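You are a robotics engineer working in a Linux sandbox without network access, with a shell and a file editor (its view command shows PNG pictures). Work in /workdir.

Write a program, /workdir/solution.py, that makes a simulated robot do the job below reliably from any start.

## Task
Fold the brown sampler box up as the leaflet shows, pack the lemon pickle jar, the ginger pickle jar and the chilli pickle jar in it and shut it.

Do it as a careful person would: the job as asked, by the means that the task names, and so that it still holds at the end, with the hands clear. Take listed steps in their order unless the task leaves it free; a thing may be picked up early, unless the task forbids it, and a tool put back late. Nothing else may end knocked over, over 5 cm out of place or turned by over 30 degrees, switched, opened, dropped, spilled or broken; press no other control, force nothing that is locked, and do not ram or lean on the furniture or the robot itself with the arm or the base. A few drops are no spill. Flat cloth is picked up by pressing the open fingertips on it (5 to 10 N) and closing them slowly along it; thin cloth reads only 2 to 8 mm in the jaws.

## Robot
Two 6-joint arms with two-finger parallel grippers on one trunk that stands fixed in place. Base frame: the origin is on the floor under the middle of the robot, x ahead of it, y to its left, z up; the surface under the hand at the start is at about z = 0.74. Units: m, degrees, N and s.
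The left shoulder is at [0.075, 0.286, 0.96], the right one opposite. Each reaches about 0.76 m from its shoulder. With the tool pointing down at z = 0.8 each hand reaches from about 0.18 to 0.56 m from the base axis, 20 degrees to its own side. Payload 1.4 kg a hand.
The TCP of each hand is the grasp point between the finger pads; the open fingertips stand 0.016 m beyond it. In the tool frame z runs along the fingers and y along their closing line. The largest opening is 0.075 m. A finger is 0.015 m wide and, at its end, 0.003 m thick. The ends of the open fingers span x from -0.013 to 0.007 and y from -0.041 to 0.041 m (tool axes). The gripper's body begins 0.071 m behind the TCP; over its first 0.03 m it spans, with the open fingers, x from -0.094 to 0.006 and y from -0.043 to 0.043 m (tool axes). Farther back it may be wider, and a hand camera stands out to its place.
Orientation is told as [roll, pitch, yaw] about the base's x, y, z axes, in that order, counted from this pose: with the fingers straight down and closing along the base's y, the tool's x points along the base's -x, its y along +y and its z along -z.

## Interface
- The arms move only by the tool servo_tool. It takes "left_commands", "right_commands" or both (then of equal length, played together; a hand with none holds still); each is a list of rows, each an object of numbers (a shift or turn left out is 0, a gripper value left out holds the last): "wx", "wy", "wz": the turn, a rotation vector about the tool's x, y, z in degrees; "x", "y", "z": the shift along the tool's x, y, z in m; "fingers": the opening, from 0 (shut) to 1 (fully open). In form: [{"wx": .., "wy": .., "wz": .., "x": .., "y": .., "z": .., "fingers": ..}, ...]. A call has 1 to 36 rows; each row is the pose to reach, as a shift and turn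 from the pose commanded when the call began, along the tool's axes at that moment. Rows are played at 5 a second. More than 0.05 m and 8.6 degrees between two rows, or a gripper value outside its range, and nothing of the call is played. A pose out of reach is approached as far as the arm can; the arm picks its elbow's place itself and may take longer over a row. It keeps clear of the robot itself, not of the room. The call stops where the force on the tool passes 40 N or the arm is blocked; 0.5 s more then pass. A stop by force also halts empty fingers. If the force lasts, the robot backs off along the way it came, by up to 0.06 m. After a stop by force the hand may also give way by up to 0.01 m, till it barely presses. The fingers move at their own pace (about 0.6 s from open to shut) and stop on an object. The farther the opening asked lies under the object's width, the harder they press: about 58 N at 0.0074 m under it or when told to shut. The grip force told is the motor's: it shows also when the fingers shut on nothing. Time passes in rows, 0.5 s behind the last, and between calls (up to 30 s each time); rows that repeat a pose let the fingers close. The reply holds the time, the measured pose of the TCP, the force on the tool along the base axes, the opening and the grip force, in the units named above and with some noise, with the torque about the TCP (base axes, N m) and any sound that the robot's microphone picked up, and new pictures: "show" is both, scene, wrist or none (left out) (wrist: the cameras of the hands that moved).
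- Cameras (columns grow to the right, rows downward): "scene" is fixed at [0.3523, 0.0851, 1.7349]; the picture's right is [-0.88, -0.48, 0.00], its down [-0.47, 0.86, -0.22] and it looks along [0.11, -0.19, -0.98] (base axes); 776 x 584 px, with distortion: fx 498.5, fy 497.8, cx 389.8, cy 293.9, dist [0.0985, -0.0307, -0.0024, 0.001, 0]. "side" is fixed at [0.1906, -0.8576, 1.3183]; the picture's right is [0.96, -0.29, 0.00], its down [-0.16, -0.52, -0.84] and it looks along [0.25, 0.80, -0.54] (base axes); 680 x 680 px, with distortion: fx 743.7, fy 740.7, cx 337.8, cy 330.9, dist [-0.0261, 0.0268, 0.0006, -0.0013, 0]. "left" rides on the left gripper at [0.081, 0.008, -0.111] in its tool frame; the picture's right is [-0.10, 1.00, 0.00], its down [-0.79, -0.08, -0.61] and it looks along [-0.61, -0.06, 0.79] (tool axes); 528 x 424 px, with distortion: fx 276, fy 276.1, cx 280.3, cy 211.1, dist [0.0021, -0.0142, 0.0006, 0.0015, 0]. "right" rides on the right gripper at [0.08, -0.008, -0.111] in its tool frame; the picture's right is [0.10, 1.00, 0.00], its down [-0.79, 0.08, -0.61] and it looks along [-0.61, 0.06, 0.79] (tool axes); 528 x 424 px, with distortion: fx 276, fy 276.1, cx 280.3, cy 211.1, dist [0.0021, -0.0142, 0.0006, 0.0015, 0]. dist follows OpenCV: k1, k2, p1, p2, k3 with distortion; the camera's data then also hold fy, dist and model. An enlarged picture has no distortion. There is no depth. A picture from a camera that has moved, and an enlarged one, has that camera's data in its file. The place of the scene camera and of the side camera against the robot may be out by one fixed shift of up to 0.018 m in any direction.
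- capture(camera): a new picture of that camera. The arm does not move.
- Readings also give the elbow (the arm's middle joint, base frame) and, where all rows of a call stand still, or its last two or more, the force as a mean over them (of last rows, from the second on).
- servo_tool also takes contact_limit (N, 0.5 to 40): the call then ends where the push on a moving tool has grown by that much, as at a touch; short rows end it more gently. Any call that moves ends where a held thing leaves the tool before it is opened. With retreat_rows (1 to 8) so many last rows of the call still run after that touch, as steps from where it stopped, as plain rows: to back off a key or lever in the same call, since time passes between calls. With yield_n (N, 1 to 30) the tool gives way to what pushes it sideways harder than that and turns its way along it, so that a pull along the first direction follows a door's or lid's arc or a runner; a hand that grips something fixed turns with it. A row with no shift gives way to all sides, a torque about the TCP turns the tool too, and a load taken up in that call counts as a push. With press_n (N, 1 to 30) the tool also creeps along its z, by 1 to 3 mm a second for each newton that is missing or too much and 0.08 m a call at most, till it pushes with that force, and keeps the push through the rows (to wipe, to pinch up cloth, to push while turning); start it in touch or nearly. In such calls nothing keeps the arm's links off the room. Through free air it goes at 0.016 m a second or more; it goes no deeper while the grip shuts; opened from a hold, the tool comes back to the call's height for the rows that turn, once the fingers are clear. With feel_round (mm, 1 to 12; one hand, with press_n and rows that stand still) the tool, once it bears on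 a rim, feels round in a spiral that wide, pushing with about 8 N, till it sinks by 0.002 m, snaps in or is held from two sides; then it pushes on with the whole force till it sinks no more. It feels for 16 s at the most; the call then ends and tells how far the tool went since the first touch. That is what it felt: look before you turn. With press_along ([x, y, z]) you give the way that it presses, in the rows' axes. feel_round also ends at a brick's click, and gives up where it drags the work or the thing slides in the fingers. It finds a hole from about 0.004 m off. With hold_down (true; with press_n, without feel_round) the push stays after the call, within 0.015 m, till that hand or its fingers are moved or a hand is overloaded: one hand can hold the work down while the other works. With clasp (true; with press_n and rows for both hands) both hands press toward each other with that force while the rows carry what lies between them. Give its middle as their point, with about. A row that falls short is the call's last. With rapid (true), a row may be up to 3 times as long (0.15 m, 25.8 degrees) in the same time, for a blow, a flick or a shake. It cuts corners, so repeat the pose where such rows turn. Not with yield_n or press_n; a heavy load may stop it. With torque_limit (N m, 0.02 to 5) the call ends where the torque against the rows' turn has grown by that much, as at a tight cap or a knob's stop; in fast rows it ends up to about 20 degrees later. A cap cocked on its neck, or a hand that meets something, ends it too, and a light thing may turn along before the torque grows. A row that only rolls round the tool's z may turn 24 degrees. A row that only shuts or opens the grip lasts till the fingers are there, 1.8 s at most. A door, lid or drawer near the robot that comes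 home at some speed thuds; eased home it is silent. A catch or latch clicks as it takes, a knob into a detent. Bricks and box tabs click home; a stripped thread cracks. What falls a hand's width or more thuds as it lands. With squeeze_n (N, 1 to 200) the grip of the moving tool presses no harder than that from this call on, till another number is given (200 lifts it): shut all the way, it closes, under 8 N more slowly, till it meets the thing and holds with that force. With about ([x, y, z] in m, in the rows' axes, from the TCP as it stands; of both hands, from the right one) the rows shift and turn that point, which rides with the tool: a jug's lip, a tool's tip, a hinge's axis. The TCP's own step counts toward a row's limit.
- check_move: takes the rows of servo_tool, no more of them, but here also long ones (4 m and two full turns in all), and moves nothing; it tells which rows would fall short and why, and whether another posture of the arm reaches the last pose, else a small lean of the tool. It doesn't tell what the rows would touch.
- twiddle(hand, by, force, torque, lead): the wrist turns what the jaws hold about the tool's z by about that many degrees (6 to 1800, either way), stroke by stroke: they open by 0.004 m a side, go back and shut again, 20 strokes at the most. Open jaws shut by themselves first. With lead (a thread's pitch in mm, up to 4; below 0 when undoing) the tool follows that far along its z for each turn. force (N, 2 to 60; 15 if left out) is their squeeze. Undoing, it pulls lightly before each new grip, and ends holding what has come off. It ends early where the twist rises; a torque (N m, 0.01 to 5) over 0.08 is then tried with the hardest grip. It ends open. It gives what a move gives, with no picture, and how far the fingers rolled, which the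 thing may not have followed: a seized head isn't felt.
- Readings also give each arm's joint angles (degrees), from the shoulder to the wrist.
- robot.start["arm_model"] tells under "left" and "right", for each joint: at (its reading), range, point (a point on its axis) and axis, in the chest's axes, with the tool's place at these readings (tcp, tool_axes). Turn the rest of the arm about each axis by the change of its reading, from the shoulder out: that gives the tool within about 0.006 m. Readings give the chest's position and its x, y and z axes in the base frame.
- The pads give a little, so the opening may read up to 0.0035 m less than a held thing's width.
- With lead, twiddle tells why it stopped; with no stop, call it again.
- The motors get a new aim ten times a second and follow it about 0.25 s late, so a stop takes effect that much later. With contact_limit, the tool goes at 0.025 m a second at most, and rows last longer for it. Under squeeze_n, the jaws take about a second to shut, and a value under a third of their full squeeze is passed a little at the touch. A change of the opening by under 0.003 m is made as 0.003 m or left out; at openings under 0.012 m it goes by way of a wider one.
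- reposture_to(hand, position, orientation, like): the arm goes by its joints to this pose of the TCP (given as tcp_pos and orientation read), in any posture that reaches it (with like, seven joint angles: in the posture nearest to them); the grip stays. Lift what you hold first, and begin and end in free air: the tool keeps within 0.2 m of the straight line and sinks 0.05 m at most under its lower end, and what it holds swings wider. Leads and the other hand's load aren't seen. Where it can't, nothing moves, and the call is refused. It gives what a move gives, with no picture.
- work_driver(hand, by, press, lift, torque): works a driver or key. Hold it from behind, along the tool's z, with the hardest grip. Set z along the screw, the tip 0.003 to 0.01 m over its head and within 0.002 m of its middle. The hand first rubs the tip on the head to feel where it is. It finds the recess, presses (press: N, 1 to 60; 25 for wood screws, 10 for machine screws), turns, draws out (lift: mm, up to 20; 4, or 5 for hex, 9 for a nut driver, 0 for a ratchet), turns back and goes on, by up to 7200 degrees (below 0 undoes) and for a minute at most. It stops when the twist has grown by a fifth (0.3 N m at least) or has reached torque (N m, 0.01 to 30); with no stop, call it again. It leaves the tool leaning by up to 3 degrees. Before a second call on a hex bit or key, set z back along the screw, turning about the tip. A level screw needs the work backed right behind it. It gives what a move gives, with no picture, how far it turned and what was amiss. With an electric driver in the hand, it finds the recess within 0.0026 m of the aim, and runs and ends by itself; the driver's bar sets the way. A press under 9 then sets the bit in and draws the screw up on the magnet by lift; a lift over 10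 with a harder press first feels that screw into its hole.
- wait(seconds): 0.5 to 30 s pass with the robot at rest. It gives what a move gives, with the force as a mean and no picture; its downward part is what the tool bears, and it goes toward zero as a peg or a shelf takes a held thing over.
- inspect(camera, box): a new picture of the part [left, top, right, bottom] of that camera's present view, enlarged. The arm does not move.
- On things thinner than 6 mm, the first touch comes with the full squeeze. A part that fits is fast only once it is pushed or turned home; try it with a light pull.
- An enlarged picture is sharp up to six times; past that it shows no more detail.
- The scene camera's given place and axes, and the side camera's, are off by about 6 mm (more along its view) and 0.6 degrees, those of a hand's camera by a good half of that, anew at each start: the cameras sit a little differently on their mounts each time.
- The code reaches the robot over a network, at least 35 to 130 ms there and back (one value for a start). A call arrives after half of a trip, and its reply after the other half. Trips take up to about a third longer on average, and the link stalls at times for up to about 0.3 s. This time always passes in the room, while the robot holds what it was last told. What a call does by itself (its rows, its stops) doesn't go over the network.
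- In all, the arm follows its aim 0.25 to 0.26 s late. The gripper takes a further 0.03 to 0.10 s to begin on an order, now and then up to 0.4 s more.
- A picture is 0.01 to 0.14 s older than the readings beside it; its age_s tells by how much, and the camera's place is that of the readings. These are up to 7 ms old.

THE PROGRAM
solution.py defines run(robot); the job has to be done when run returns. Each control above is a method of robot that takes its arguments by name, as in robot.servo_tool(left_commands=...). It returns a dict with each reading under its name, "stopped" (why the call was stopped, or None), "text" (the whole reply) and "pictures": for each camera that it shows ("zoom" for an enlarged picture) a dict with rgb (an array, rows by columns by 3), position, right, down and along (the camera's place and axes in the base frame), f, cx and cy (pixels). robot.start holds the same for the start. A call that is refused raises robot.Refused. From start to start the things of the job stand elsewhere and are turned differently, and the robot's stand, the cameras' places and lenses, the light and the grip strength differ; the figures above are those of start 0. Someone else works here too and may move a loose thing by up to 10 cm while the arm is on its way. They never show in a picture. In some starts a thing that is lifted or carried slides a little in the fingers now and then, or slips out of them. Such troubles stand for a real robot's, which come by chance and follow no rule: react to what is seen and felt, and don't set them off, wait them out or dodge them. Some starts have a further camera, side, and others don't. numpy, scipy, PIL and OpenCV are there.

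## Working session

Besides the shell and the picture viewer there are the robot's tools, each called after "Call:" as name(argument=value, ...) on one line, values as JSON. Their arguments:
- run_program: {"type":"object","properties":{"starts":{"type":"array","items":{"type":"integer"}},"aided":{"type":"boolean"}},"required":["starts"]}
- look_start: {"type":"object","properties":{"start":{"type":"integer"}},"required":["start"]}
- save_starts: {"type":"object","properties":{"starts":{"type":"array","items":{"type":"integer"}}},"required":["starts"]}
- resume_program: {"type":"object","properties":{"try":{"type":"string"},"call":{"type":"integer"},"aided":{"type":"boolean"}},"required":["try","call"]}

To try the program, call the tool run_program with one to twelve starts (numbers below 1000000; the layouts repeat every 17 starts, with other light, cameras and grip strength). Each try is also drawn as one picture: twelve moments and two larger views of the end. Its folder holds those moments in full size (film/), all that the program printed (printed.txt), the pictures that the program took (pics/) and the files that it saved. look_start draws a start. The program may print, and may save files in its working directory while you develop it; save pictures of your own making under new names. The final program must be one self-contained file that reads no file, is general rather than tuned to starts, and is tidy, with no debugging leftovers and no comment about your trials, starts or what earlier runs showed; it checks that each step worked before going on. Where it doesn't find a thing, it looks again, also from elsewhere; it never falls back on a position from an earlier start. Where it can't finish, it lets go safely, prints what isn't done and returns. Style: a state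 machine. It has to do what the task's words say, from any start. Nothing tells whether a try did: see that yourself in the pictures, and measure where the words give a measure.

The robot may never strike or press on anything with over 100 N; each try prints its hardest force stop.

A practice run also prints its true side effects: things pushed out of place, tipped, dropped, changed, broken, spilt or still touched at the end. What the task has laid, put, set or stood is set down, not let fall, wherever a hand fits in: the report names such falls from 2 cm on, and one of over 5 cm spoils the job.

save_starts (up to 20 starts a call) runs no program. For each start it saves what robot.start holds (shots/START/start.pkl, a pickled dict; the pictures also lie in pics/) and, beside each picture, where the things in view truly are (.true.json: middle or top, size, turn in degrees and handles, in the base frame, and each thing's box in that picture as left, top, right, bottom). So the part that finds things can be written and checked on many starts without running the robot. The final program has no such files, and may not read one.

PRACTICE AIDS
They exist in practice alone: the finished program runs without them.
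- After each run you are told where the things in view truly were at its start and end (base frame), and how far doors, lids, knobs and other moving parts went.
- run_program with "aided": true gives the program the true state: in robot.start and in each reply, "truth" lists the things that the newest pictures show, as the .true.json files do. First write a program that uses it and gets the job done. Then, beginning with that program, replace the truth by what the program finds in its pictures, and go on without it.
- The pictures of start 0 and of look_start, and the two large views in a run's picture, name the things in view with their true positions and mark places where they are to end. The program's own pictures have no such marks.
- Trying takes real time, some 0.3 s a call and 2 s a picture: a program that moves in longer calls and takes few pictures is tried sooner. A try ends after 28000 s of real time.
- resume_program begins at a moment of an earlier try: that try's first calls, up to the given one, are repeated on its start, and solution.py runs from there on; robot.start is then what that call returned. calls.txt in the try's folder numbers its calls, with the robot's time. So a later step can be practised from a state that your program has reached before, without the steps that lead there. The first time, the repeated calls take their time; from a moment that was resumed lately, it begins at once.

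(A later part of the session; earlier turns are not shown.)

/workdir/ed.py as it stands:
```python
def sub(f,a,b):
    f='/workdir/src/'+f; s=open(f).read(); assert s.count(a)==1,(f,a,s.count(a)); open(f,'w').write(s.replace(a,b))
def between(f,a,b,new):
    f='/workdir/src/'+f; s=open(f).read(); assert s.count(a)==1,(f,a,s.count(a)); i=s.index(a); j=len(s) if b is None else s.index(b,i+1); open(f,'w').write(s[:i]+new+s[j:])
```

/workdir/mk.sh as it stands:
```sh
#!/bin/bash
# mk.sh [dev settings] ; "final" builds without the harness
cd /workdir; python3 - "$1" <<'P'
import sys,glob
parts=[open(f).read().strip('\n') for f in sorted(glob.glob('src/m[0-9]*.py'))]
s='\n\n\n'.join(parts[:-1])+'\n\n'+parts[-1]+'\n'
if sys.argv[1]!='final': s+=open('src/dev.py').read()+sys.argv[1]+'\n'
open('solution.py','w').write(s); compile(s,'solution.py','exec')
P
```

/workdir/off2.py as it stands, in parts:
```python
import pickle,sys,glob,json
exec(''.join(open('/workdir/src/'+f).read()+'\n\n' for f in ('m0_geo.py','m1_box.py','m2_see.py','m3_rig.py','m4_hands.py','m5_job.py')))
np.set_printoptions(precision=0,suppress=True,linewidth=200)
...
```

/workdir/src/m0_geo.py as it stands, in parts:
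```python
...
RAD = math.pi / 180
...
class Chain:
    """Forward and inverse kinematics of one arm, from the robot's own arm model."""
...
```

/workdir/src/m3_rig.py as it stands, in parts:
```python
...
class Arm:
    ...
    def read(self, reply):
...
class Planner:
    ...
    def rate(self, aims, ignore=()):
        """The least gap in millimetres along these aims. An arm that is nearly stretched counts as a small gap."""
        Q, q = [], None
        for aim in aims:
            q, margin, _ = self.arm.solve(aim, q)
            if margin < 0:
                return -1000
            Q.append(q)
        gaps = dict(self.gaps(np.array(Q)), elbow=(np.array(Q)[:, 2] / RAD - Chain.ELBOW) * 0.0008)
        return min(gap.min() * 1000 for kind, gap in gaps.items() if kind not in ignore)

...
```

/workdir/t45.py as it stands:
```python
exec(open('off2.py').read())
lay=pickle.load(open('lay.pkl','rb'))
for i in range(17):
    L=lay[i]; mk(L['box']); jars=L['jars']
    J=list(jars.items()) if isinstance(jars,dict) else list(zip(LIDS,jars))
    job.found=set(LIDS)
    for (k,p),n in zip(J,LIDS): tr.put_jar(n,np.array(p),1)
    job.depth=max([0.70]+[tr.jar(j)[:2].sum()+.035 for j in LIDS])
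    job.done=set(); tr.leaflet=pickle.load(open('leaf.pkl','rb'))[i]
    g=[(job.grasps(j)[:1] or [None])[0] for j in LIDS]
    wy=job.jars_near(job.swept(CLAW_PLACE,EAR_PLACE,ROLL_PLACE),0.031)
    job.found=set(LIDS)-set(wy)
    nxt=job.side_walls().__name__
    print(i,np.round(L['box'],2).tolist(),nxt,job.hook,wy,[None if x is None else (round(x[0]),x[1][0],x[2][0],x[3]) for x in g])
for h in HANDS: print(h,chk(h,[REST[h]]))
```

```bash
cd /workdir && cat > e.py <<'E'
exec(open('/workdir/ed.py').read())
sub('m3_rig.py',"elbow=(np.array(Q)[:, 2] / RAD - Chain.ELBOW) * 0.0008)","elbow=(np.array(Q)[:, 2] / RAD - Chain.ELBOW - 8) / 1000)")
E
python3 e.py; python3 t45.py | cut -c1-150; ./mk.sh "WATCH={'press_lid':'scene'};RECOVER=True"
```

```text
0 [0.34, -0.12, 58.0] claw_wall [-1, 0, 145] ['lemon'] [(12, 'r', 22, 0), (8, 'r', 38, 0), (13, 'l', 30, 0)]
1 [0.38, -0.11, 41.0] claw_wall [-1, 0, 145] ['lemon', 'ginger', 'chilli'] [(15, 'l', 22, 0), (13, 'l', 30, 0), (12, 'l', 22, -25)]
2 [0.34, -0.08, 68.0] claw_wall [-1, 0, 145] ['lemon', 'chilli'] [(15, 'l', 22, 0), (13, 'l', 30, 0), (10, 'r', 30, 0)]
3 [0.43, -0.12, 70.0] claw_wall [-1, -50, 145] [] [None, (13, 'l', 30, 0), (13, 'l', 30, 0)]
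4 [0.34, -0.21, 55.0] claw_wall [-1, 0, 145] ['ginger', 'chilli'] [(13, 'l', 30, 0), (15, 'l', 22, 0), (13, 'l', 30, 0)]
5 [0.31, -0.09, 46.0] claw_wall [-1, 0, 145] [] [(15, 'l', 22, 0), (13, 'l', 30, 0), (-4, 'l', 59, 0)]
6 [0.31, -0.19, 51.0] claw_wall [-1, 0, 145] ['ginger', 'chilli'] [(0, 'l', 50, 0), (15, 'l', 22, 0), (12, 'r', 22, 0)]
7 [0.4, -0.06, 16.0] claw_wall [-1, -25, 145] ['lemon', 'ginger', 'chilli'] [(8, 'l', 45, 0), (15, 'l', 22, 0), (13, 'l', 30, 0)]
8 [0.32, -0.12, 52.0] claw_wall [-1, 0, 145] ['lemon'] [(15, 'l', 22, 0), (6, 'l', 45, 25), (8, 'r', 38, 0)]
9 [0.34, -0.14, 71.0] claw_wall [-1, 0, 145] ['ginger'] [(15, 'l', 22, 0), (11, 'l', 38, 0), (13, 'l', 30, 0)]
10 [0.44, 0.02, 50.0] pull_blank [-1, -50, 145] [] [(13, 'l', 30, 0), (8, 'l', 45, 0), None]
11 [0.41, -0.08, 50.0] claw_wall [-1, -25, 145] ['lemon'] [(10, 'l', 22, 0), (15, 'l', 22, 0), (13, 'l', 30, 0)]
12 [0.33, -0.13, 35.0] claw_wall [-1, 0, 145] ['ginger', 'chilli'] [(4, 'l', 50, 0), (15, 'l', 22, 0), (15, 'l', 22, 0)]
13 [0.5, -0.16, 65.0] pull_blank [-1, 0, 145] ['lemon', 'ginger'] [(8, 'l', 30, 0), (15, 'l', 22, 0), (-11, 'r', 55, 0)]
14 [0.38, -0.14, 30.0] claw_wall [-1, 0, 145] ['chilli'] [(4, 'l', 45, 0), (5, 'r', 45, 0), (14, 'l', 22, 0)]
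15 [0.34, -0.19, 51.0] claw_wall [-1, 0, 145] ['lemon', 'ginger', 'chilli'] [(15, 'l', 22, 0), (10, 'r', 30, 0), (15, 'l', 22, 0)]
16 [0.34, -0.04, 52.0] claw_wall [-1, 0, 145] ['lemon'] [(10, 'l', 22, 0), (15, 'l', 22, 0), (11, 'l', 38, 0)]
left (15, {'table': 210, 'wall': 141, 'jar': 316, 'leaflet': 585, 'chest': 128, 'head': 100, 'card': 38, 'arm': 494}, array([  7.,  -4., 111.,  72.,  
right (15, {'table': 210, 'wall': 655, 'jar': 598, 'leaflet': 99, 'chest': 128, 'head': 116, 'card': 38, 'arm': 494}, array([-25.,   2., 106.,  72.,  
```

Call:
run_program(starts=[153,155,156,168,169,147,150,163], aided=true)

```text
start 153: the program ran to its end; ended at 896 s after 409 calls; force stops 1, the hardest at 40 N; side effects: none; picture: runs/115_start153/film.png
truly, at the start (base frame, m): brown sampler box middle [0.341, -0.12, 0.741], turned 148.0 degrees; lemon pickle jar middle [0.472, 0.058, 0.76], turned 74.0 degrees; brown sampler box inside top [0.34, -0.122, 0.743], turned 148.0 degrees; ginger pickle jar middle [0.641, -0.131, 0.76], turned -167.0 degrees; chilli pickle jar middle [0.616, 0.123, 0.76], turned -70.0 degrees; brown sampler box left side middle [0.431, -0.176, 0.741], turned to 0.0 degrees (shut 90.0, open 0.0); brown sampler box back wall middle [0.282, -0.215, 0.741], turned to -0.0 degrees (shut 90.0, open 0.0); brown sampler box left back ear middle [0.372, -0.27, 0.741], turned to 0.0 degrees (shut 90.0, open 0.0); brown sampler box right front ear middle [0.31, 0.031, 0.741], turned to -0.0 degrees (shut 90.0, open 0.0); brown sampler box front wall middle [0.399, -0.026, 0.741], turned to -0.0 degrees (shut 90.0, open 0.0); brown sampler box right side middle [0.25, -0.064, 0.741], turned to 0.0 degrees (shut 90.0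, open 0.0); brown sampler box left front ear middle [0.49, -0.081, 0.741], turned to -0.0 degrees (shut 90.0, open 0.0); brown sampler box wall top middle [0.414, -0.002, 0.741], turned to -0.0 degrees (shut 90.0, open 0.0); brown sampler box right back ear middle [0.192, -0.158, 0.741], turned to 0.0 degrees (shut 90.0, open 0.0); brown sampler box inner wall middle [0.429, 0.021, 0.741], turned to 0.0 degrees (shut 90.0, open 0.0); brown sampler box lid middle [0.226, -0.305, 0.741], turned to 0.0 degrees (shut 90.0, open 0.0)
truly, at the end (base frame, m): brown sampler box middle [0.394, -0.019, 0.741], turned 167.0 degrees; lemon pickle jar middle [0.429, -0.057, 0.763], turned 90.0 degrees; brown sampler box inside top [0.394, -0.021, 0.743], turned 167.0 degrees; ginger pickle jar middle [0.372, -0.046, 0.763], turned 164.0 degrees; chilli pickle jar middle [0.412, 0.004, 0.763], turned -66.0 degrees; brown sampler box wall top middle [0.413, 0.062, 0.791], turned to 88.5 degrees (shut 90.0, open 0.0); brown sampler box front wall middle [0.414, 0.066, 0.766], turned to 89.5 degrees (shut 90.0, open 0.0); brown sampler box inner wall middle [0.413, 0.059, 0.767], turned to 91.5 degrees (shut 90.0, open 0.0); brown sampler box lid flap middle [0.412, 0.055, 0.765], turned to 84.5 degrees (shut 90.0, open 0.0); brown sampler box right side middle [0.315, 0.0, 0.766], turned to 89.6 degrees (shut 90.0, open 0.0); brown sampler box right lid wing middle [0.319, -0.006, 0.769], turned to 90.3 degrees (shut 90.0, open 0.0); brown sampler box left front ear middle [0.464, 0.05, 0.766], turned to 89.6 degrees (shut 90.0, open 0.0); brown sampler box lid middle [0.393, -0.026, 0.788], turned to 94.2 degrees (shut 90.0, open 0.0); brown sampler box back wall middle [0.374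, -0.104, 0.766], turned to 87.5 degrees (shut 90.0, open 0.0); brown sampler box left back ear middle [0.428, -0.113, 0.766], turned to 89.4 degrees (shut 90.0, open 0.0); leaflet middle [0.655, -0.447, 0.873], turned -126.0 degrees
truly, parts that move: brown sampler box left side turns from 90 (shut) to 0 (open) degrees: 0 at the start, 0 to 143.7 on the way, 89.6 at the end; brown sampler box back wall turns from 90 (shut) to 0 (open) degrees: -0 at the start, -1.7 to 90.6 on the way, 87.5 at the end; brown sampler box left back ear turns from 90 (shut) to 0 (open) degrees: 0 at the start, -17.2 to 91.8 on the way, 89.4 at the end; brown sampler box right front ear turns from 90 (shut) to 0 (open) degrees: -0 at the start, -18.5 to 89.8 on the way, 89.6 at the end; brown sampler box front wall turns from 90 (shut) to 0 (open) degrees: -0 at the start, -0.1 to 90.5 on the way, 89.5 at the end; brown sampler box right side turns from 90 (shut) to 0 (open) degrees: 0 at the start, 0 to 144.4 on the way, 89.6 at the end; brown sampler box left front ear turns from 90 (shut) to 0 (open) degrees: -0 at the start, -16.8 to 91.3 on the way, 89.6 at the end; brown sampler box wall top turns from 90 (shut) to 0 (open) degrees: -0 at the start, -0.4 to 88.5 on the way, 88.5 at the end

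start 155: the program ran to its end; ended at 977 s after 431 calls; force stops 0; side effects: none; picture: runs/115_start155/film.png
truly, at the start (base frame, m): brown sampler box middle [0.342, -0.08, 0.741], turned 158.0 degrees; lemon pickle jar middle [0.546, 0.018, 0.76], turned -157.0 degrees; brown sampler box inside top [0.342, -0.082, 0.743], turned 158.0 degrees; ginger pickle jar middle [0.542, 0.15, 0.76], turned 4.0 degrees; chilli pickle jar middle [0.601, -0.056, 0.76], turned 177.0 degrees; brown sampler box back wall middle [0.302, -0.184, 0.741], turned to -0.0 degrees (shut 90.0, open 0.0); brown sampler box right back ear middle [0.203, -0.145, 0.741], turned to 0.0 degrees (shut 90.0, open 0.0); brown sampler box right side middle [0.244, -0.042, 0.741], turned to 0.0 degrees (shut 90.0, open 0.0); brown sampler box left back ear middle [0.4, -0.222, 0.741], turned to 0.0 degrees (shut 90.0, open 0.0); brown sampler box left side middle [0.441, -0.119, 0.741], turned to 0.0 degrees (shut 90.0, open 0.0); brown sampler box lid middle [0.263, -0.283, 0.741], turned to 0.0 degrees (shut 90.0, open 0.0); brown sampler box front wall middle [0.383, 0.023, 0.741], turned to -0.0 degrees (shut 90.0, open 0.0); brown sampler box right front ear middle [0.285, 0.063, 0.741], turned to -0.0 degrees (shut 90.0, open 0.0); brown sampler box right lid wing middle [0.172, -0.25, 0.741], turned to 0.0 degrees (shut 90.0, open 0.0); brown sampler box left lid wing middle [0.351, -0.321, 0.741], turned to 0.0 degrees (shut 90.0, open 0.0); brown sampler box wall top middle [0.394, 0.049, 0.741], turned to -0.0 degrees (shut 90.0, open 0.0)
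truly, at the end (base frame, m): brown sampler box middle [0.397, -0.024, 0.741], turned 166.0 degrees; lemon pickle jar middle [0.376, -0.05, 0.763], turned -142.0 degrees; brown sampler box inside top [0.397, -0.025, 0.743], turned 166.0 degrees; ginger pickle jar middle [0.434, -0.063, 0.763], turned 3.0 degrees; chilli pickle jar middle [0.415, -0.001, 0.763], turned 139.0 degrees; leaflet middle [0.461, -0.432, 0.873], turned -123.0 degrees; brown sampler box right front ear middle [0.367, 0.07, 0.766], turned to 89.6 degrees (shut 90.0, open 0.0); brown sampler box wall top middle [0.417, 0.057, 0.79], turned to 93.0 degrees (shut 90.0, open 0.0); brown sampler box front wall middle [0.418, 0.061, 0.766], turned to 89.5 degrees (shut 90.0, open 0.0); brown sampler box inner wall middle [0.417, 0.054, 0.766], turned to 87.3 degrees (shut 90.0, open 0.0); brown sampler box lid flap middle [0.416, 0.05, 0.764], turned to 83.8 degrees (shut 90.0, open 0.0); brown sampler box right side middle [0.318, -0.004, 0.766], turned to 89.7 degrees (shut 90.0, open 0.0); brown sampler box right lid wing middle [0.321, -0.009, 0.768], turned to 87.9 degrees (shut 90.0, open 0.0); brown sampler box left front ear middle [0.468, 0.045, 0.766], turned to 89.6 degrees (shut 90.0, open 0.0); brown sampler box lid middle [0.396, -0.031, 0.787], turned to 94.6 degrees (shut 90.0, open 0.0); brown sampler box back wall middle [0.376, -0.109, 0.766], turned to 87.5 degrees (shut 90.0, open 0.0)
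truly, parts that move: brown sampler box back wall turns from 90 (shut) to 0 (open) degrees: -0 at the start, -1.6 to 90.6 on the way, 87.5 at the end; brown sampler box right back ear turns from 90 (shut) to 0 (open) degrees: 0 at the start, -17.3 to 124.6 on the way, 90.2 at the end; brown sampler box right side turns from 90 (shut) to 0 (open) degrees: 0 at the start, 0 to 143.8 on the way, 89.7 at the end; brown sampler box left back ear turns from 90 (shut) to 0 (open) degrees: 0 at the start, -16.6 to 94.8 on the way, 90.2 at the end; brown sampler box left side turns from 90 (shut) to 0 (open) degrees: 0 at the start, 0 to 143.5 on the way, 89.7 at the end; brown sampler box lid turns from 90 (shut) to 0 (open) degrees: 0 at the start, -2.9 to 94.8 on the way, 94.6 at the end; brown sampler box front wall turns from 90 (shut) to 0 (open) degrees: -0 at the start, -0.1 to 90.5 on the way, 89.5 at the end; brown sampler box right front ear turns from 90 (shut) to 0 (open) degrees: -0 at the start, -17 to 91.1 on the way, 89.6 at the end

start 156: the program ran to its end; ended at 833 s after 365 calls; force stops 0; side effects: none; picture: runs/115_start156/film.png
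truly, at the start (base frame, m): brown sampler box middle [0.433, -0.123, 0.741], turned 160.0 degrees; lemon pickle jar middle [0.723, 0.001, 0.76], turned 47.0 degrees; brown sampler box inside top [0.433, -0.124, 0.743], turned 160.0 degrees; ginger pickle jar middle [0.615, 0.078, 0.76], turned 175.0 degrees; chilli pickle jar middle [0.593, 0.179, 0.76], turned 28.0 degrees; brown sampler box right back ear middle [0.296, -0.19, 0.741], turned to 0.0 degrees (shut 90.0, open 0.0); brown sampler box back wall middle [0.395, -0.227, 0.741], turned to -0.0 degrees (shut 90.0, open 0.0); brown sampler box right side middle [0.334, -0.086, 0.741], turned to 0.0 degrees (shut 90.0, open 0.0); brown sampler box right front ear middle [0.373, 0.019, 0.741], turned to -0.0 degrees (shut 90.0, open 0.0); brown sampler box right lid wing middle [0.267, -0.297, 0.741], turned to 0.0 degrees (shut 90.0, open 0.0); brown sampler box lid middle [0.359, -0.327, 0.741], turned to 0.0 degrees (shut 90.0, open 0.0); brown sampler box left back ear middle [0.495, -0.263, 0.741], turned to 0.0 degrees (shut 90.0, open 0.0); brown sampler box left side middle [0.533, -0.159, 0.741], turned to 0.0 degrees (shut 90.0, open 0.0); brown sampler box front wall middle [0.472, -0.018, 0.741], turned to -0.0 degrees (shut 90.0, open 0.0); brown sampler box inner wall middle [0.491, 0.034, 0.741], turned to 0.0 degrees (shut 90.0, open 0.0); brown sampler box wall top middle [0.481, 0.008, 0.741], turned to -0.0 degrees (shut 90.0, open 0.0)
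truly, at the end (base frame, m): brown sampler box middle [0.394, -0.013, 0.741], turned 167.0 degrees; lemon pickle jar middle [0.374, -0.04, 0.763], turned 3.0 degrees; brown sampler box inside top [0.394, -0.015, 0.743], turned 167.0 degrees; ginger pickle jar middle [0.413, 0.009, 0.763], turned -178.0 degrees; chilli pickle jar middle [0.427, -0.051, 0.763], turned 32.0 degrees; brown sampler box right front ear middle [0.363, 0.08, 0.766], turned to 89.6 degrees (shut 90.0, open 0.0); brown sampler box wall top middle [0.414, 0.068, 0.79], turned to 93.3 degrees (shut 90.0, open 0.0); brown sampler box front wall middle [0.415, 0.071, 0.766], turned to 89.5 degrees (shut 90.0, open 0.0); brown sampler box inner wall middle [0.413, 0.065, 0.766], turned to 87.0 degrees (shut 90.0, open 0.0); brown sampler box lid flap middle [0.412, 0.06, 0.765], turned to 84.0 degrees (shut 90.0, open 0.0); brown sampler box right side middle [0.315, 0.006, 0.766], turned to 89.7 degrees (shut 90.0, open 0.0); brown sampler box right lid wing middle [0.319, 0.0, 0.769], turned to 93.1 degrees (shut 90.0, open 0.0); brown sampler box left front ear middle [0.464, 0.056, 0.766], turned to 89.6 degrees (shut 90.0, open 0.0); brown sampler box lid middle [0.393, -0.02, 0.788], turned to 94.4 degrees (shut 90.0, open 0.0); tube connector middle [-0.008, -0.524, 0.746], turned -45.0 degrees; brown sampler box back wall middle [0.374, -0.099, 0.766], turned to 87.5 degrees (shut 90.0, open 0.0)
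truly, parts that move: brown sampler box right back ear turns from 90 (shut) to 0 (open) degrees: 0 at the start, -17.8 to 128 on the way, 89.7 at the end; brown sampler box back wall turns from 90 (shut) to 0 (open) degrees: -0 at the start, -1.6 to 90.7 on the way, 87.5 at the end; brown sampler box right side turns from 90 (shut) to 0 (open) degrees: 0 at the start, 0 to 144 on the way, 89.7 at the end; brown sampler box right front ear turns from 90 (shut) to 0 (open) degrees: -0 at the start, -17.5 to 90.3 on the way, 89.6 at the end; brown sampler box right lid wing turns from 90 (shut) to 0 (open) degrees: 0 at the start, 0 to 172 on the way, 93.1 at the end; brown sampler box lid turns from 90 (shut) to 0 (open) degrees: 0 at the start, -2.9 to 94.7 on the way, 94.4 at the end; brown sampler box left back ear turns from 90 (shut) to 0 (open) degrees: 0 at the start, -20.3 to 99.1 on the way, 89.4 at the end; brown sampler box left side turns from 90 (shut) to 0 (open) degrees: 0 at the start, 0 to 143.4 on the way, 90.1 at the end

start 168: the program ran to its end; ended at 919 s after 433 calls; force stops 0; side effects: none; picture: runs/115_start168/film.png
truly, at the start (base frame, m): brown sampler box middle [0.335, -0.186, 0.741], turned 141.0 degrees; lemon pickle jar middle [0.423, 0.05, 0.76], turned 86.0 degrees; brown sampler box inside top [0.334, -0.188, 0.743], turned 141.0 degrees; ginger pickle jar middle [0.6, -0.047, 0.76], turned -135.0 degrees; chilli pickle jar middle [0.476, 0.117, 0.76], turned -77.0 degrees; brown sampler box right front ear middle [0.322, -0.032, 0.741], turned to -0.0 degrees (shut 90.0, open 0.0); brown sampler box right side middle [0.252, -0.12, 0.741], turned to 0.0 degrees (shut 90.0, open 0.0);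 brown sampler box back wall middle [0.265, -0.273, 0.741], turned to -0.0 degrees (shut 90.0, open 0.0); brown sampler box right back ear middle [0.183, -0.207, 0.741], turned to 0.0 degrees (shut 90.0, open 0.0); brown sampler box front wall middle [0.404, -0.099, 0.741], turned to -0.0 degrees (shut 90.0, open 0.0); brown sampler box left side middle [0.418, -0.252, 0.741], turned to 0.0 degrees (shut 90.0, open 0.0); brown sampler box wall top middle [0.421, -0.077, 0.741], turned to -0.0 degrees (shut 90.0, open 0.0); brown sampler box inner wall middle [0.438, -0.056, 0.741], turned to 0.0 degrees (shut 90.0, open 0.0); brown sampler box left back ear middle [0.349, -0.339, 0.741], turned to 0.0 degrees (shut 90.0, open 0.0); brown sampler box left front ear middle [0.488, -0.164, 0.741], turned to -0.0 degrees (shut 90.0, open 0.0); brown sampler box lid middle [0.199, -0.356, 0.741], turned to 0.0 degrees (shut 90.0, open 0.0)
truly, at the end (base frame, m): brown sampler box middle [0.399, -0.022, 0.741], turned 166.0 degrees; lemon pickle jar middle [0.419, 0.002, 0.763], turned 104.0 degrees; brown sampler box inside top [0.399, -0.023, 0.743], turned 166.0 degrees; ginger pickle jar middle [0.379, -0.049, 0.763], turned 160.0 degrees; chilli pickle jar middle [0.438, -0.062, 0.763], turned -68.0 degrees; leaflet middle [0.487, -0.485, 0.873], turned -126.0 degrees; brown sampler box right front ear middle [0.369, 0.072, 0.766], turned to 89.6 degrees (shut 90.0, open 0.0); brown sampler box wall top middle [0.42, 0.059, 0.791], turned to 85.0 degrees (shut 90.0, open 0.0); brown sampler box front wall middle [0.42, 0.063, 0.766], turned to 89.4 degrees (shut 90.0, open 0.0); brown sampler box inner wall middle [0.419, 0.056, 0.767], turned to 94.2 degrees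 (shut 90.0, open 0.0); brown sampler box lid flap middle [0.418, 0.051, 0.767], turned to 86.1 degrees (shut 90.0, open 0.0); brown sampler box right side middle [0.32, -0.001, 0.766], turned to 89.6 degrees (shut 90.0, open 0.0); brown sampler box right lid wing middle [0.325, -0.007, 0.77], turned to 96.3 degrees (shut 90.0, open 0.0); brown sampler box left front ear middle [0.47, 0.046, 0.766], turned to 89.6 degrees (shut 90.0, open 0.0); brown sampler box lid middle [0.397, -0.028, 0.789], turned to 93.6 degrees (shut 90.0, open 0.0); brown sampler box back wall middle [0.377, -0.107, 0.766], turned to 87.5 degrees (shut 90.0, open 0.0)
truly, parts that move: brown sampler box right front ear turns from 90 (shut) to 0 (open) degrees: -0 at the start, -14.5 to 90.1 on the way, 89.6 at the end; brown sampler box right side turns from 90 (shut) to 0 (open) degrees: 0 at the start, 0 to 143.1 on the way, 89.6 at the end; brown sampler box back wall turns from 90 (shut) to 0 (open) degrees: -0 at the start, -1.4 to 90.5 on the way, 87.5 at the end; brown sampler box right back ear turns from 90 (shut) to 0 (open) degrees: 0 at the start, -14.8 to 151.8 on the way, 89.4 at the end; brown sampler box front wall turns from 90 (shut) to 0 (open) degrees: -0 at the start, -0.1 to 90.5 on the way, 89.4 at the end; brown sampler box left side turns from 90 (shut) to 0 (open) degrees: 0 at the start, 0 to 144.4 on the way, 89.6 at the end; brown sampler box wall top turns from 90 (shut) to 0 (open) degrees: -0 at the start, -0.4 to 87.2 on the way, 85 at the end; brown sampler box inner wall turns from 90 (shut) to 0 (open) degrees: 0 at the start, 0 to 108.1 on the way, 94.2 at the end

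start 169: the program ran to its end; ended at 327 s after 150 calls; force stops 4, the hardest at 44 N; side effects: sampler is still touched; sampler right side is still touched; picture: runs/115_start169/film.png
truly, at the start (base frame, m): brown sampler box middle [0.338, -0.038, 0.741], turned 142.0 degrees; lemon pickle jar middle [0.453, 0.157, 0.76], turned 134.0 degrees; brown sampler box inside top [0.337, -0.039, 0.743], turned 142.0 degrees; ginger pickle jar middle [0.55, 0.144, 0.76], turned -141.0 degrees; chilli pickle jar middle [0.661, 0.144, 0.76], turned -177.0 degrees; brown sampler box back wall middle [0.269, -0.125, 0.741], turned to -0.0 degrees (shut 90.0, open 0.0); brown sampler box right back ear middle [0.186, -0.059, 0.741], turned to 0.0 degrees (shut 90.0, open 0.0); brown sampler box right side middle [0.255, 0.028, 0.741], turned to 0.0 degrees (shut 90.0, open 0.0); brown sampler box left back ear middle [0.353, -0.19, 0.741], turned to 0.0 degrees (shut 90.0, open 0.0); brown sampler box left side middle [0.421, -0.103, 0.741], turned to 0.0 degrees (shut 90.0, open 0.0); brown sampler box right front ear middle [0.325, 0.116, 0.741], turned to -0.0 degrees (shut 90.0, open 0.0); brown sampler box lid middle [0.203, -0.208, 0.741], turned to 0.0 degrees (shut 90.0, open 0.0); brown sampler box right lid wing middle [0.126, -0.151, 0.741], turned to 0.0 degrees (shut 90.0, open 0.0); brown sampler box front wall middle [0.407, 0.05, 0.741], turned to -0.0 degrees (shut 90.0, open 0.0); brown sampler box inner wall middle [0.441, 0.093, 0.741], turned to 0.0 degrees (shut 90.0, open 0.0); brown sampler box wall top middle [0.424, 0.072, 0.741], turned to -0.0 degrees (shut 90.0, open 0.0)
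truly, at the end (base frame, m): brown sampler box middle [0.404, -0.109, 0.741], turned 138.0 degrees; lemon pickle jar middle [0.557, 0.223, 0.76], turned 145.0 degrees; brown sampler box inside top [0.403, -0.11, 0.743], turned 138.0 degrees; ginger pickle jar middle [0.55, 0.144, 0.76], turned -141.0 degrees; chilli pickle jar middle [0.661, 0.144, 0.76], turned -177.0 degrees; brown sampler box right side middle [0.326, -0.037, 0.742], turned to 0.3 degrees (shut 90.0, open 0.0); brown sampler box right back ear middle [0.252, -0.119, 0.742], turned to 0.5 degrees (shut 90.0, open 0.0); brown sampler box back wall middle [0.329, -0.191, 0.741], turned to 0.1 degrees (shut 90.0, open 0.0); brown sampler box right front ear middle [0.402, 0.046, 0.742], turned to 0.4 degrees (shut 90.0, open 0.0); brown sampler box right lid wing middle [0.185, -0.207, 0.742], turned to 0.3 degrees (shut 90.0, open 0.0); brown sampler box front wall middle [0.48, -0.027, 0.742], turned to 0.4 degrees (shut 90.0, open 0.0); brown sampler box left side middle [0.466, -0.166, 0.766], turned to 84.1 degrees (shut 90.0, open 0.0); brown sampler box lid middle [0.258, -0.269, 0.742], turned to -0.1 degrees (shut 90.0, open 0.0); brown sampler box left back ear middle [0.394, -0.249, 0.766], turned to -5.3 degrees (shut 90.0, open 0.0); brown sampler box wall top middle [0.498, -0.006, 0.742], turned to 0.1 degrees (shut 90.0, open 0.0); brown sampler box inner wall middle [0.517, 0.014, 0.742], turned to 0.1 degrees (shut 90.0, open 0.0)
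truly, parts that move: brown sampler box back wall turns from 90 (shut) to 0 (open) degrees: -0 at the start, -0 to 0.5 on the way, 0.1 at the end; brown sampler box right back ear turns from 90 (shut) to 0 (open) degrees: 0 at the start, 0 to 0.9 on the way, 0.5 at the end; brown sampler box right side turns from 90 (shut) to 0 (open) degrees: 0 at the start, 0 to 1 on the way, 0.3 at the end; brown sampler box left back ear turns from 90 (shut) to 0 (open) degrees: 0 at the start, -16.5 to 0.4 on the way, -5.3 at the end; brown sampler box left side turns from 90 (shut) to 0 (open) degrees: 0 at the start, 0 to 142 on the way, 84.1 at the end; brown sampler box right front ear turns from 90 (shut) to 0 (open) degrees: -0 at the start, -0 to 0.5 on the way, 0.4 at the end; brown sampler box lid turns from 90 (shut) to 0 (open) degrees: 0 at the start, -0.5 to 0 on the way, -0.1 at the end; brown sampler box right lid wing turns from 90 (shut) to 0 (open) degrees: 0 at the start, 0 to 0.3 on the way, 0.3 at the end

start 147: the program ran to its end; ended at 810 s after 364 calls; force stops 0; side effects: none; picture: runs/115_start147/film.png
truly, at the start (base frame, m): brown sampler box middle [0.409, -0.085, 0.741], turned 140.0 degrees; lemon pickle jar middle [0.552, 0.082, 0.76], turned 103.0 degrees; brown sampler box inside top [0.408, -0.086, 0.743], turned 140.0 degrees; ginger pickle jar middle [0.499, 0.156, 0.76], turned -120.0 degrees; chilli pickle jar middle [0.634, 0.183, 0.76], turned 136.0 degrees; brown sampler box back wall middle [0.337, -0.17, 0.741], turned to -0.0 degrees (shut 90.0, open 0.0); brown sampler box right back ear middle [0.256, -0.102, 0.741], turned to 0.0 degrees (shut 90.0, open 0.0); brown sampler box right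 side middle [0.327, -0.017, 0.741], turned to 0.0 degrees (shut 90.0, open 0.0); brown sampler box lid middle [0.269, -0.251, 0.741], turned to 0.0 degrees (shut 90.0, open 0.0); brown sampler box right lid wing middle [0.193, -0.192, 0.741], turned to 0.0 degrees (shut 90.0, open 0.0); brown sampler box left back ear middle [0.419, -0.238, 0.741], turned to 0.0 degrees (shut 90.0, open 0.0); brown sampler box left side middle [0.49, -0.153, 0.741], turned to 0.0 degrees (shut 90.0, open 0.0); brown sampler box left lid wing middle [0.34, -0.315, 0.741], turned to 0.0 degrees (shut 90.0, open 0.0); brown sampler box front wall middle [0.48, 0.0, 0.741], turned to -0.0 degrees (shut 90.0, open 0.0); brown sampler box right front ear middle [0.4, 0.069, 0.741], turned to -0.0 degrees (shut 90.0, open 0.0); brown sampler box wall top middle [0.498, 0.022, 0.741], turned to -0.0 degrees (shut 90.0, open 0.0)
truly, at the end (base frame, m): brown sampler box middle [0.401, -0.021, 0.741], turned 168.0 degrees; lemon pickle jar middle [0.422, 0.002, 0.763], turned 115.0 degrees; brown sampler box inside top [0.401, -0.023, 0.743], turned 168.0 degrees; ginger pickle jar middle [0.437, -0.059, 0.763], turned -114.0 degrees; chilli pickle jar middle [0.379, -0.046, 0.763], turned 136.0 degrees; brown sampler box right front ear middle [0.366, 0.071, 0.766], turned to 89.6 degrees (shut 90.0, open 0.0); brown sampler box wall top middle [0.418, 0.061, 0.791], turned to 75.4 degrees (shut 90.0, open 0.0); brown sampler box front wall middle [0.418, 0.064, 0.766], turned to 89.6 degrees (shut 90.0, open 0.0); brown sampler box inner wall middle [0.417, 0.057, 0.768], turned to 103.5 degrees (shut 90.0, open 0.0); brown sampler box lid flap middle [0.416, 0.053, 0.764], turned to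 85.0 degrees (shut 90.0, open 0.0); brown sampler box right side middle [0.321, -0.005, 0.766], turned to 89.7 degrees (shut 90.0, open 0.0); brown sampler box right lid wing middle [0.326, -0.01, 0.768], turned to 93.5 degrees (shut 90.0, open 0.0); brown sampler box left front ear middle [0.469, 0.05, 0.766], turned to 89.6 degrees (shut 90.0, open 0.0); brown sampler box lid middle [0.4, -0.028, 0.787], turned to 94.7 degrees (shut 90.0, open 0.0); brown sampler box back wall middle [0.384, -0.107, 0.766], turned to 87.6 degrees (shut 90.0, open 0.0); brown sampler box right back ear middle [0.331, -0.092, 0.766], turned to 89.4 degrees (shut 90.0, open 0.0)
truly, parts that move: brown sampler box back wall turns from 90 (shut) to 0 (open) degrees: -0 at the start, -1.6 to 90.5 on the way, 87.6 at the end; brown sampler box right back ear turns from 90 (shut) to 0 (open) degrees: 0 at the start, -17.8 to 120.7 on the way, 89.4 at the end; brown sampler box right side turns from 90 (shut) to 0 (open) degrees: 0 at the start, 0 to 144 on the way, 89.7 at the end; brown sampler box lid turns from 90 (shut) to 0 (open) degrees: 0 at the start, -2.8 to 94.7 on the way, 94.7 at the end; brown sampler box right lid wing turns from 90 (shut) to 0 (open) degrees: 0 at the start, 0 to 172 on the way, 93.5 at the end; brown sampler box left back ear turns from 90 (shut) to 0 (open) degrees: 0 at the start, -18.8 to 90.7 on the way, 89.4 at the end; brown sampler box left side turns from 90 (shut) to 0 (open) degrees: 0 at the start, 0 to 144.4 on the way, 89.7 at the end; brown sampler box left lid wing turns from 90 (shut) to 0 (open) degrees: 0 at the start, -0.1 to 172 on the way, 93.4 at the end

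start 150: the program ran to its end; ended at 790 s after 359 calls; force stops 0; side effects: none; picture: runs/115_start150/film.png
truly, at the start (base frame, m): brown sampler box middle [0.38, -0.14, 0.741], turned 120.0 degrees; lemon pickle jar middle [0.677, 0.054, 0.76], turned 36.0 degrees; brown sampler box inside top [0.378, -0.141, 0.743], turned 120.0 degrees; ginger pickle jar middle [0.641, -0.028, 0.76], turned 103.0 degrees; chilli pickle jar middle [0.518, 0.064, 0.76], turned -40.0 degrees; brown sampler box back wall middle [0.283, -0.196, 0.741], turned to -0.0 degrees (shut 90.0, open 0.0); brown sampler box right back ear middle [0.231, -0.103, 0.741], turned to 0.0 degrees (shut 90.0, open 0.0); brown sampler box right front ear middle [0.424, 0.008, 0.741], turned to -0.0 degrees (shut 90.0, open 0.0); brown sampler box right side middle [0.326, -0.048, 0.741], turned to 0.0 degrees (shut 90.0, open 0.0); brown sampler box left back ear middle [0.337, -0.287, 0.741], turned to 0.0 degrees (shut 90.0, open 0.0); brown sampler box lid middle [0.191, -0.249, 0.741], turned to 0.0 degrees (shut 90.0, open 0.0); brown sampler box right lid wing middle [0.141, -0.167, 0.741], turned to 0.0 degrees (shut 90.0, open 0.0); brown sampler box left side middle [0.433, -0.232, 0.741], turned to 0.0 degrees (shut 90.0, open 0.0); brown sampler box left lid wing middle [0.237, -0.333, 0.741], turned to 0.0 degrees (shut 90.0, open 0.0); brown sampler box front wall middle [0.476, -0.084, 0.741], turned to -0.0 degrees (shut 90.0, open 0.0); brown sampler box wall top middle [0.5, -0.07, 0.741], turned to -0.0 degrees (shut 90.0, open 0.0)
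truly, at the end (base frame, m): brown sampler box middle [0.391, -0.029, 0.741], turned 165.0 degrees; lemon pickle jar middle [0.369, -0.053, 0.763], turned 42.0 degrees; brown sampler box inside top [0.391, -0.03, 0.743], turned 165.0 degrees; ginger pickle jar middle [0.411, -0.006, 0.763], turned 63.0 degrees; chilli pickle jar middle [0.425, -0.068, 0.763], turned -29.0 degrees; leaflet middle [0.457, -0.458, 0.873], turned -141.0 degrees; brown sampler box right front ear middle [0.363, 0.065, 0.766], turned to 89.6 degrees (shut 90.0, open 0.0); brown sampler box wall top middle [0.413, 0.052, 0.791], turned to 81.6 degrees (shut 90.0, open 0.0); brown sampler box front wall middle [0.414, 0.055, 0.766], turned to 89.5 degrees (shut 90.0, open 0.0); brown sampler box inner wall middle [0.412, 0.048, 0.767], turned to 97.9 degrees (shut 90.0, open 0.0); brown sampler box lid flap middle [0.411, 0.044, 0.764], turned to 84.5 degrees (shut 90.0, open 0.0); brown sampler box right side middle [0.313, -0.008, 0.766], turned to 89.7 degrees (shut 90.0, open 0.0); brown sampler box right lid wing middle [0.316, -0.013, 0.768], turned to 89.6 degrees (shut 90.0, open 0.0); brown sampler box left front ear middle [0.464, 0.038, 0.766], turned to 89.6 degrees (shut 90.0, open 0.0); brown sampler box lid middle [0.39, -0.036, 0.787], turned to 94.8 degrees (shut 90.0, open 0.0); brown sampler box back wall middle [0.369, -0.113, 0.766], turned to 87.6 degrees (shut 90.0, open 0.0)
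truly, parts that move: brown sampler box back wall turns from 90 (shut) to 0 (open) degrees: -0 at the start, -1.6 to 90.7 on the way, 87.6 at the end; brown sampler box right back ear turns from 90 (shut) to 0 (open) degrees: 0 at the start, -20 to 111.4 on the way, 89.7 at the end; brown sampler box right front ear turns from 90 (shut) to 0 (open) degrees: -0 at the start, -19.6 to 90 on the way, 89.6 at the end; brown sampler box right side turns from 90 (shut) to 0 (open) degrees: 0 at the start, 0 to 144.8 on the way, 89.7 at the end; brown sampler box left back ear turns from 90 (shut) to 0 (open) degrees: 0 at the start, -14.4 to 95.3 on the way, 89.7 at the end; brown sampler box lid turns from 90 (shut) to 0 (open) degrees: 0 at the start, -2.9 to 94.8 on the way, 94.8 at the end; brown sampler box right lid wing turns from 90 (shut) to 0 (open) degrees: 0 at the start, 0 to 165.6 on the way, 89.6 at the end; brown sampler box left side turns from 90 (shut) to 0 (open) degrees: 0 at the start, 0 to 142.9 on the way, 89.6 at the end

start 163: the program ran to its end; ended at 894 s after 380 calls; force stops 0; side effects: none; picture: runs/115_start163/film.png
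truly, at the start (base frame, m): brown sampler box middle [0.443, 0.019, 0.741], turned 140.0 degrees; lemon pickle jar middle [0.639, 0.212, 0.76], turned -66.0 degrees; brown sampler box inside top [0.442, 0.018, 0.743], turned 140.0 degrees; ginger pickle jar middle [0.679, 0.127, 0.76], turned 172.0 degrees; chilli pickle jar middle [0.747, -0.003, 0.76], turned -141.0 degrees; brown sampler box right lid wing middle [0.229, -0.089, 0.741], turned to 0.0 degrees (shut 90.0, open 0.0); brown sampler box right back ear middle [0.291, 0.001, 0.741], turned to 0.0 degrees (shut 90.0, open 0.0); brown sampler box right front ear middle [0.434, 0.173, 0.741], turned to -0.0 degrees (shut 90.0, open 0.0); brown sampler box lid middle [0.305, -0.148, 0.741], turned to 0.0 degrees (shut 90.0, open 0.0); brown sampler box back wall middle [0.372, -0.067, 0.741], turned to -0.0 degrees (shut 90.0, open 0.0); brown sampler box right side middle [0.362, 0.087, 0.741], turned to 0.0 degrees (shut 90.0, open 0.0); brown sampler box lid flap middle [0.24, -0.226, 0.741], turned to 0.0 degrees (shut 90.0, open 0.0); brown sampler box left lid wing middle [0.377, -0.212, 0.741], turned to 0.0 degrees (shut 90.0, open 0.0); brown sampler box front wall middle [0.514, 0.105, 0.741], turned to -0.0 degrees (shut 90.0, open 0.0); brown sampler box left back ear middle [0.454, -0.134, 0.741], turned to 0.0 degrees (shut 90.0, open 0.0); brown sampler box wall top middle [0.532, 0.126, 0.741], turned to -0.0 degrees (shut 90.0, open 0.0)
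truly, at the end (base frame, m): brown sampler box middle [0.4, -0.021, 0.741], turned 165.0 degrees; lemon pickle jar middle [0.435, -0.059, 0.763], turned -71.0 degrees; brown sampler box inside top [0.399, -0.023, 0.743], turned 165.0 degrees; ginger pickle jar middle [0.42, 0.003, 0.763], turned 165.0 degrees; chilli pickle jar middle [0.747, -0.043, 0.76], turned -128.0 degrees; brown sampler box left side middle [0.479, -0.042, 0.766], turned to 88.8 degrees (shut 90.0, open 0.0); brown sampler box left back ear middle [0.431, -0.116, 0.767], turned to 88.3 degrees (shut 90.0, open 0.0); leaflet middle [0.608, -0.298, 0.873], turned -152.0 degrees; brown sampler box left lid wing middle [0.431, -0.209, 0.827], turned to 89.0 degrees (shut 90.0, open 0.0); brown sampler box left front ear middle [0.472, 0.047, 0.767], turned to 89.6 degrees (shut 90.0, open 0.0); brown sampler box wall top middle [0.421, 0.06, 0.791], turned to 79.9 degrees (shut 90.0, open 0.0); brown sampler box back wall middle [0.372, -0.128, 0.745], turned to 9.0 degrees (shut 90.0, open 0.0); brown sampler box inner wall middle [0.42, 0.056, 0.768], turned to 99.1 degrees (shut 90.0, open 0.0); brown sampler box front wall middle [0.422, 0.063, 0.766], turned to 89.5 degrees (shut 90.0, open 0.0); brown sampler box lid middle [0.353, -0.201, 0.813], turned to 41.9 degrees (shut 90.0, open 0.0); brown sampler box right back ear middle [0.326, -0.088, 0.767], turned to 88.5 degrees (shut 90.0, open 0.0)
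truly, parts that move: brown sampler box right lid wing turns from 90 (shut) to 0 (open) degrees: 0 at the start, -0.1 to 172 on the way, 94.8 at the end; brown sampler box right back ear turns from 90 (shut) to 0 (open) degrees: 0 at the start, -17.9 to 111.3 on the way, 88.5 at the end; brown sampler box right front ear turns from 90 (shut) to 0 (open) degrees: -0 at the start, -17.5 to 89.9 on the way, 89.6 at the end; brown sampler box lid turns from 90 (shut) to 0 (open) degrees: 0 at the start, -2.4 to 63.7 on the way, 41.9 at the end; brown sampler box back wall turns from 90 (shut) to 0 (open) degrees: -0 at the start, -1.6 to 29.4 on the way, 9 at the end; brown sampler box right side turns from 90 (shut) to 0 (open) degrees: 0 at the start, 0 to 144 on the way, 88.8 at the end; brown sampler box lid flap turns from 90 (shut) to 0 (open) degrees: 0 at the start, -1.4 to 68.8 on the way, 68.7 at the end; brown sampler box left lid wing turns from 90 (shut) to 0 (open) degrees: 0 at the start, 0 to 162.6 on the way, 89 at the end
```

```bash
cd /workdir && python3 br.py 115 2>&1 | cut -c1-260
```

```text
## 115_start147 L11 su0 ct18 ct30 c c c p b58 c c c p b89 be94 fe113 ro136 lo161 bw171 cl182 wi196 fl236 REC252 ct267 fl268 pa286 pa301 pa316 pa331 ll334 tf345 pl350 in360 ['END call 364 t810 cpu168']
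   ! leaflet [ 541. -245.  -61.]
   ! squeeze_wing:1913 stopped in row 12 (right hand): the held thing left the tool
   ! squeeze_wing:1913 stopped in row 12 (right hand): the held thing left the tool
  a90 R approach<flap:1935 0:10.3/0.86 lid=48-1
  a91 SL flap:1943 0:27.2/0.67 [fla 35] bac=14-2 fla=66-31 box(408 -39 75 t1)
TROUBLE the flap does not stay bent [('flap', 1943)]
  a93-95 
The box is folded, packed and shut.
## 115_start150 L14 su0 ct18 ct30 c c c p b59 c c c p REC90 ct106 c p b125 be130 fe151 ro174 lo199 bw207 cl218 wi232 fl268 pa281 pa296 pa311 pa326 ll329 tf340 pl345 in355 ['END call 359 t790 cpu149']
   ! leaflet [ 412. -395.  -49.]
   ! pinch_wall:1597 stopped in row 6 (right hand): the held thing left the tool
   ! pinch_wall:1597 stopped in row 1 (right hand): the held thing left the tool
   ! pinch_wall:1596 right hand OOR: row 2 (row 2: the arm would meet the robot's body; short by 0.008 m and 0.0 degrees)
TROUBLE the near wall is not in the jaws [('pinch_wall', 1598), ('pinch', 1205)]
  a27-29  Nwa=56-19 box(389 -138 44 t0) err(-1 15 1.1)
   ! pinch_wall:1597 stopped in row 6 (right hand): the held thing left the tool
The box is folded, packed and shut.
## 115_start153 L0 su0 ct18 ct30 c c REC48 ct62 c c p b80 c c c p b111 be116 fe135 ro158 lo189 REC212 ct229 ro230 lo250 bw258 cl269 wi283 fl318 pa331 pa346 pa361 pa376 ll379 tf390 pl395 in405 ['END call 409 t896 cpu188']
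   ! leaflet [ 583. -398.  -36.]
   ! claw_wall:1585 stopped in row 4 (right hand): the force on the tool passed its limit at 40 N
TROUBLE stopped in row 4 (right hand): the force on the tool passed its limit at 40 N (the readings are from after the stop); the commanded pose is now the measured one [('claw_wall', 1585), ('go', 1094)]
  a14-16  box(346 -123 58 t0) err(2 2 -0.3)
  a66 L roll_front:1752 0:6.1/0.78 fro=90+2 top=72-8 inn=108+8 Fwa=88+0 Nwa=88+2 NFea=90+0 box(326 -126 54 t0) err(8 1 -1.2)
TROUBLE the tabs did not click into their slots [('lock_front', 1779)]
  a68-70  top=75-11 inn=105+10 box(326 -123 53 t0) err(8 -2 0.1)
The box is folded, packed and shut.
## 115_start155 L2 su0 ct18 ct41 c c c p b68 c c c c p b107 be112 fe132 ro155 lo180 bw188 cl199 wi213 fl249 pa262 pa277 pa292 pa305 pa318 pa331 pa344 pa357 pa370 pa383 pa398 ll401 tf412 pl417 in427 ['END call 431 t977 cpu200']
   ! leaflet [ 379. -380.  -33.]
The box is folded, packed and shut.
## 115_start156 L3 su0 ct19 c c c p b46 c c c c p b85 be90 REC111 ct128 be129 fe141 ro164 lo189 bw195 cl206 wi220 fl255 pa268 pa275 pa290 pa306 pa317 pa332 ll335 tf346 pl351 in361 ['END call 365 t833 cpu171']
   ! leaflet [ 610. -344.  -49.]
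  a35 R approach<fold_ear:1651 0:6.4/0.65 15:6.4/0.66 Fwa=84-4
  a36 LRS fold_ear:1654 0:8.3/0.59 15:20.0/0.60 [FBea 79] Fwa=75-3 FBea=90-11
TROUBLE the far back ear does not stay in [('back_ears', 1628), ('fold_ear', 1654)]
  a39-41 
The box is folded, packed and shut.
## 115_start163 L10 su0 ct18 PULL19 ct27 c c c p b58 c c c p b90 be95 fe115 ro139 lo164 bw170 cl181 wi195 fl230 REC245 ct258 fl259 pa272 pa287 pa294 pa309 pa321 REC332 ct345 pa346 REC356 ct369 pa370 ['END call 380 t891 cpu184']
   ! leaflet [ 571. -221.  -62.]
   ! claw_wall:1585 stopped in row 12 (right hand): the held thing left the tool
   ! claw_wall:1585 stopped in row 6 (right hand): the held thing left the tool
   ! claw_wall:1587 stopped in row 5 (right hand): the held thing left the tool
   ! pinch_wall:1597 stopped in row 6 (right hand): the held thing left the tool
  a91 R approach<flap:1935 0:13.8/0.92 lid=50+1
  a92 SL flap:1943 0:18.3/0.83 [fla 46] bac=13-3 fla=66-20
TROUBLE the flap does not stay bent [('flap', 1943)]
  a94-96 
  a132 R look_out<look_at_jar:1367 NONE
TROUBLE the chilli jar is out of reach [('pack', 1976), ('shift_jar', 1442), ('nudge_jar', 1431)]
  a133-135 
  a145 R look_out<look_at_jar:1367 NONE
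TROUBLE the chilli jar is out of reach [('pack', 1976), ('shift_jar', 1442), ('nudge_jar', 1431)]
  a146-148 
  a158 R look_out<look_at_jar:1367 NONE
TROUBLE the chilli jar is out of reach [('pack', 1976), ('shift_jar', 1442), ('nudge_jar', 1431)]
  a159-161 
## 115_start168 L15 su0 ct18 ct53 c c c p b84 c c c c p b123 be128 fe147 ro170 lo195 bw203 cl214 wi228 fl273 REC291 ct305 fl306 REC322 ct339 fl340 pa353 pa370 pa385 pa400 ll403 tf414 pl419 in429 ['END call 433 t919 cpu183']
   ! leaflet [ 406. -431.  -35.]
   ! claw_wall:1587 stopped in row 9 (right hand): the held thing left the tool
   ! claw_wall:1587 stopped in row 5 (right hand): the held thing left the tool
   ! claw_wall:1587 stopped in row 3 (right hand): the held thing left the tool
   ! squeeze_wing:1913 stopped in row 12 (right hand): the held thing left the tool
  a99 SL carry<flap:1933 0:16.2/0.54 15:16.4/0.54
  a102 SL flap:1943 0:22.5/0.68 [fla 18] bac=11+0 fla=66-47 NFea=90+1
TROUBLE the flap does not stay bent [('flap', 1943)]
  a104-106 
  a116 R approach<flap:1935 0:10.8/0.73 lid=41-1
  a117 R approach<flap:1935 0:4.2/0.53 15:4.4/0.54
TROUBLE the flap is not in the jaws [('flap', 1938), ('pinch', 1205)]
  a118-120  Fwi=95+2
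The box is folded, packed and shut.
## 115_start169 L16 su0 ct18 ct30 c c REC50 ct64 c c p b85 c REC100 ct114 c REC125 ct139 c ['END call 150 t326 cpu52']
   ! leaflet [ 547. -239.  -55.]
   ! claw_wall:1587 stopped in row 8 (right hand): the held thing left the tool
   ! claw_wall:1587 stopped in row 5 (right hand): the force on the tool passed its limit at 40 N
TROUBLE stopped in row 5 (right hand): the force on the tool passed its limit at 40 N (the readings are from after the stop); the commanded pose is now the measured one [('claw_wall', 1587), ('go', 1094)]
  a14-16  Fwa=97-75 box(349 -62 54 t0) err(-12 18 -0.7)
   ! claw_wall:1587 stopped in row 3 (right hand): the force on the tool passed its limit at 43 N
TROUBLE stopped in row 3 (right hand): the force on the tool passed its limit at 43 N (the readings are from after the stop); the commanded pose is now the measured one [('claw_wall', 1587), ('go', 1094)]
  a35-37 
   ! claw_wall:1587 stopped in row 3 (right hand): the force on the tool passed its limit at 44 N
TROUBLE stopped in row 3 (right hand): the force on the tool passed its limit at 44 N (the readings are from after the stop); the commanded pose is now the measured one [('claw_wall', 1587), ('go', 1094)]
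  a46-48  box(406 -109 47 t0)
   ! claw_wall:1587 stopped in row 3 (right hand): the force on the tool passed its limit at 44 N
TROUBLE stopped in row 3 (right hand): the force on the tool passed its limit at 44 N (the readings are from after the stop); the commanded pose is now the measured one [('claw_wall', 1587), ('go', 1094)]
  a57-59 
20:48
```

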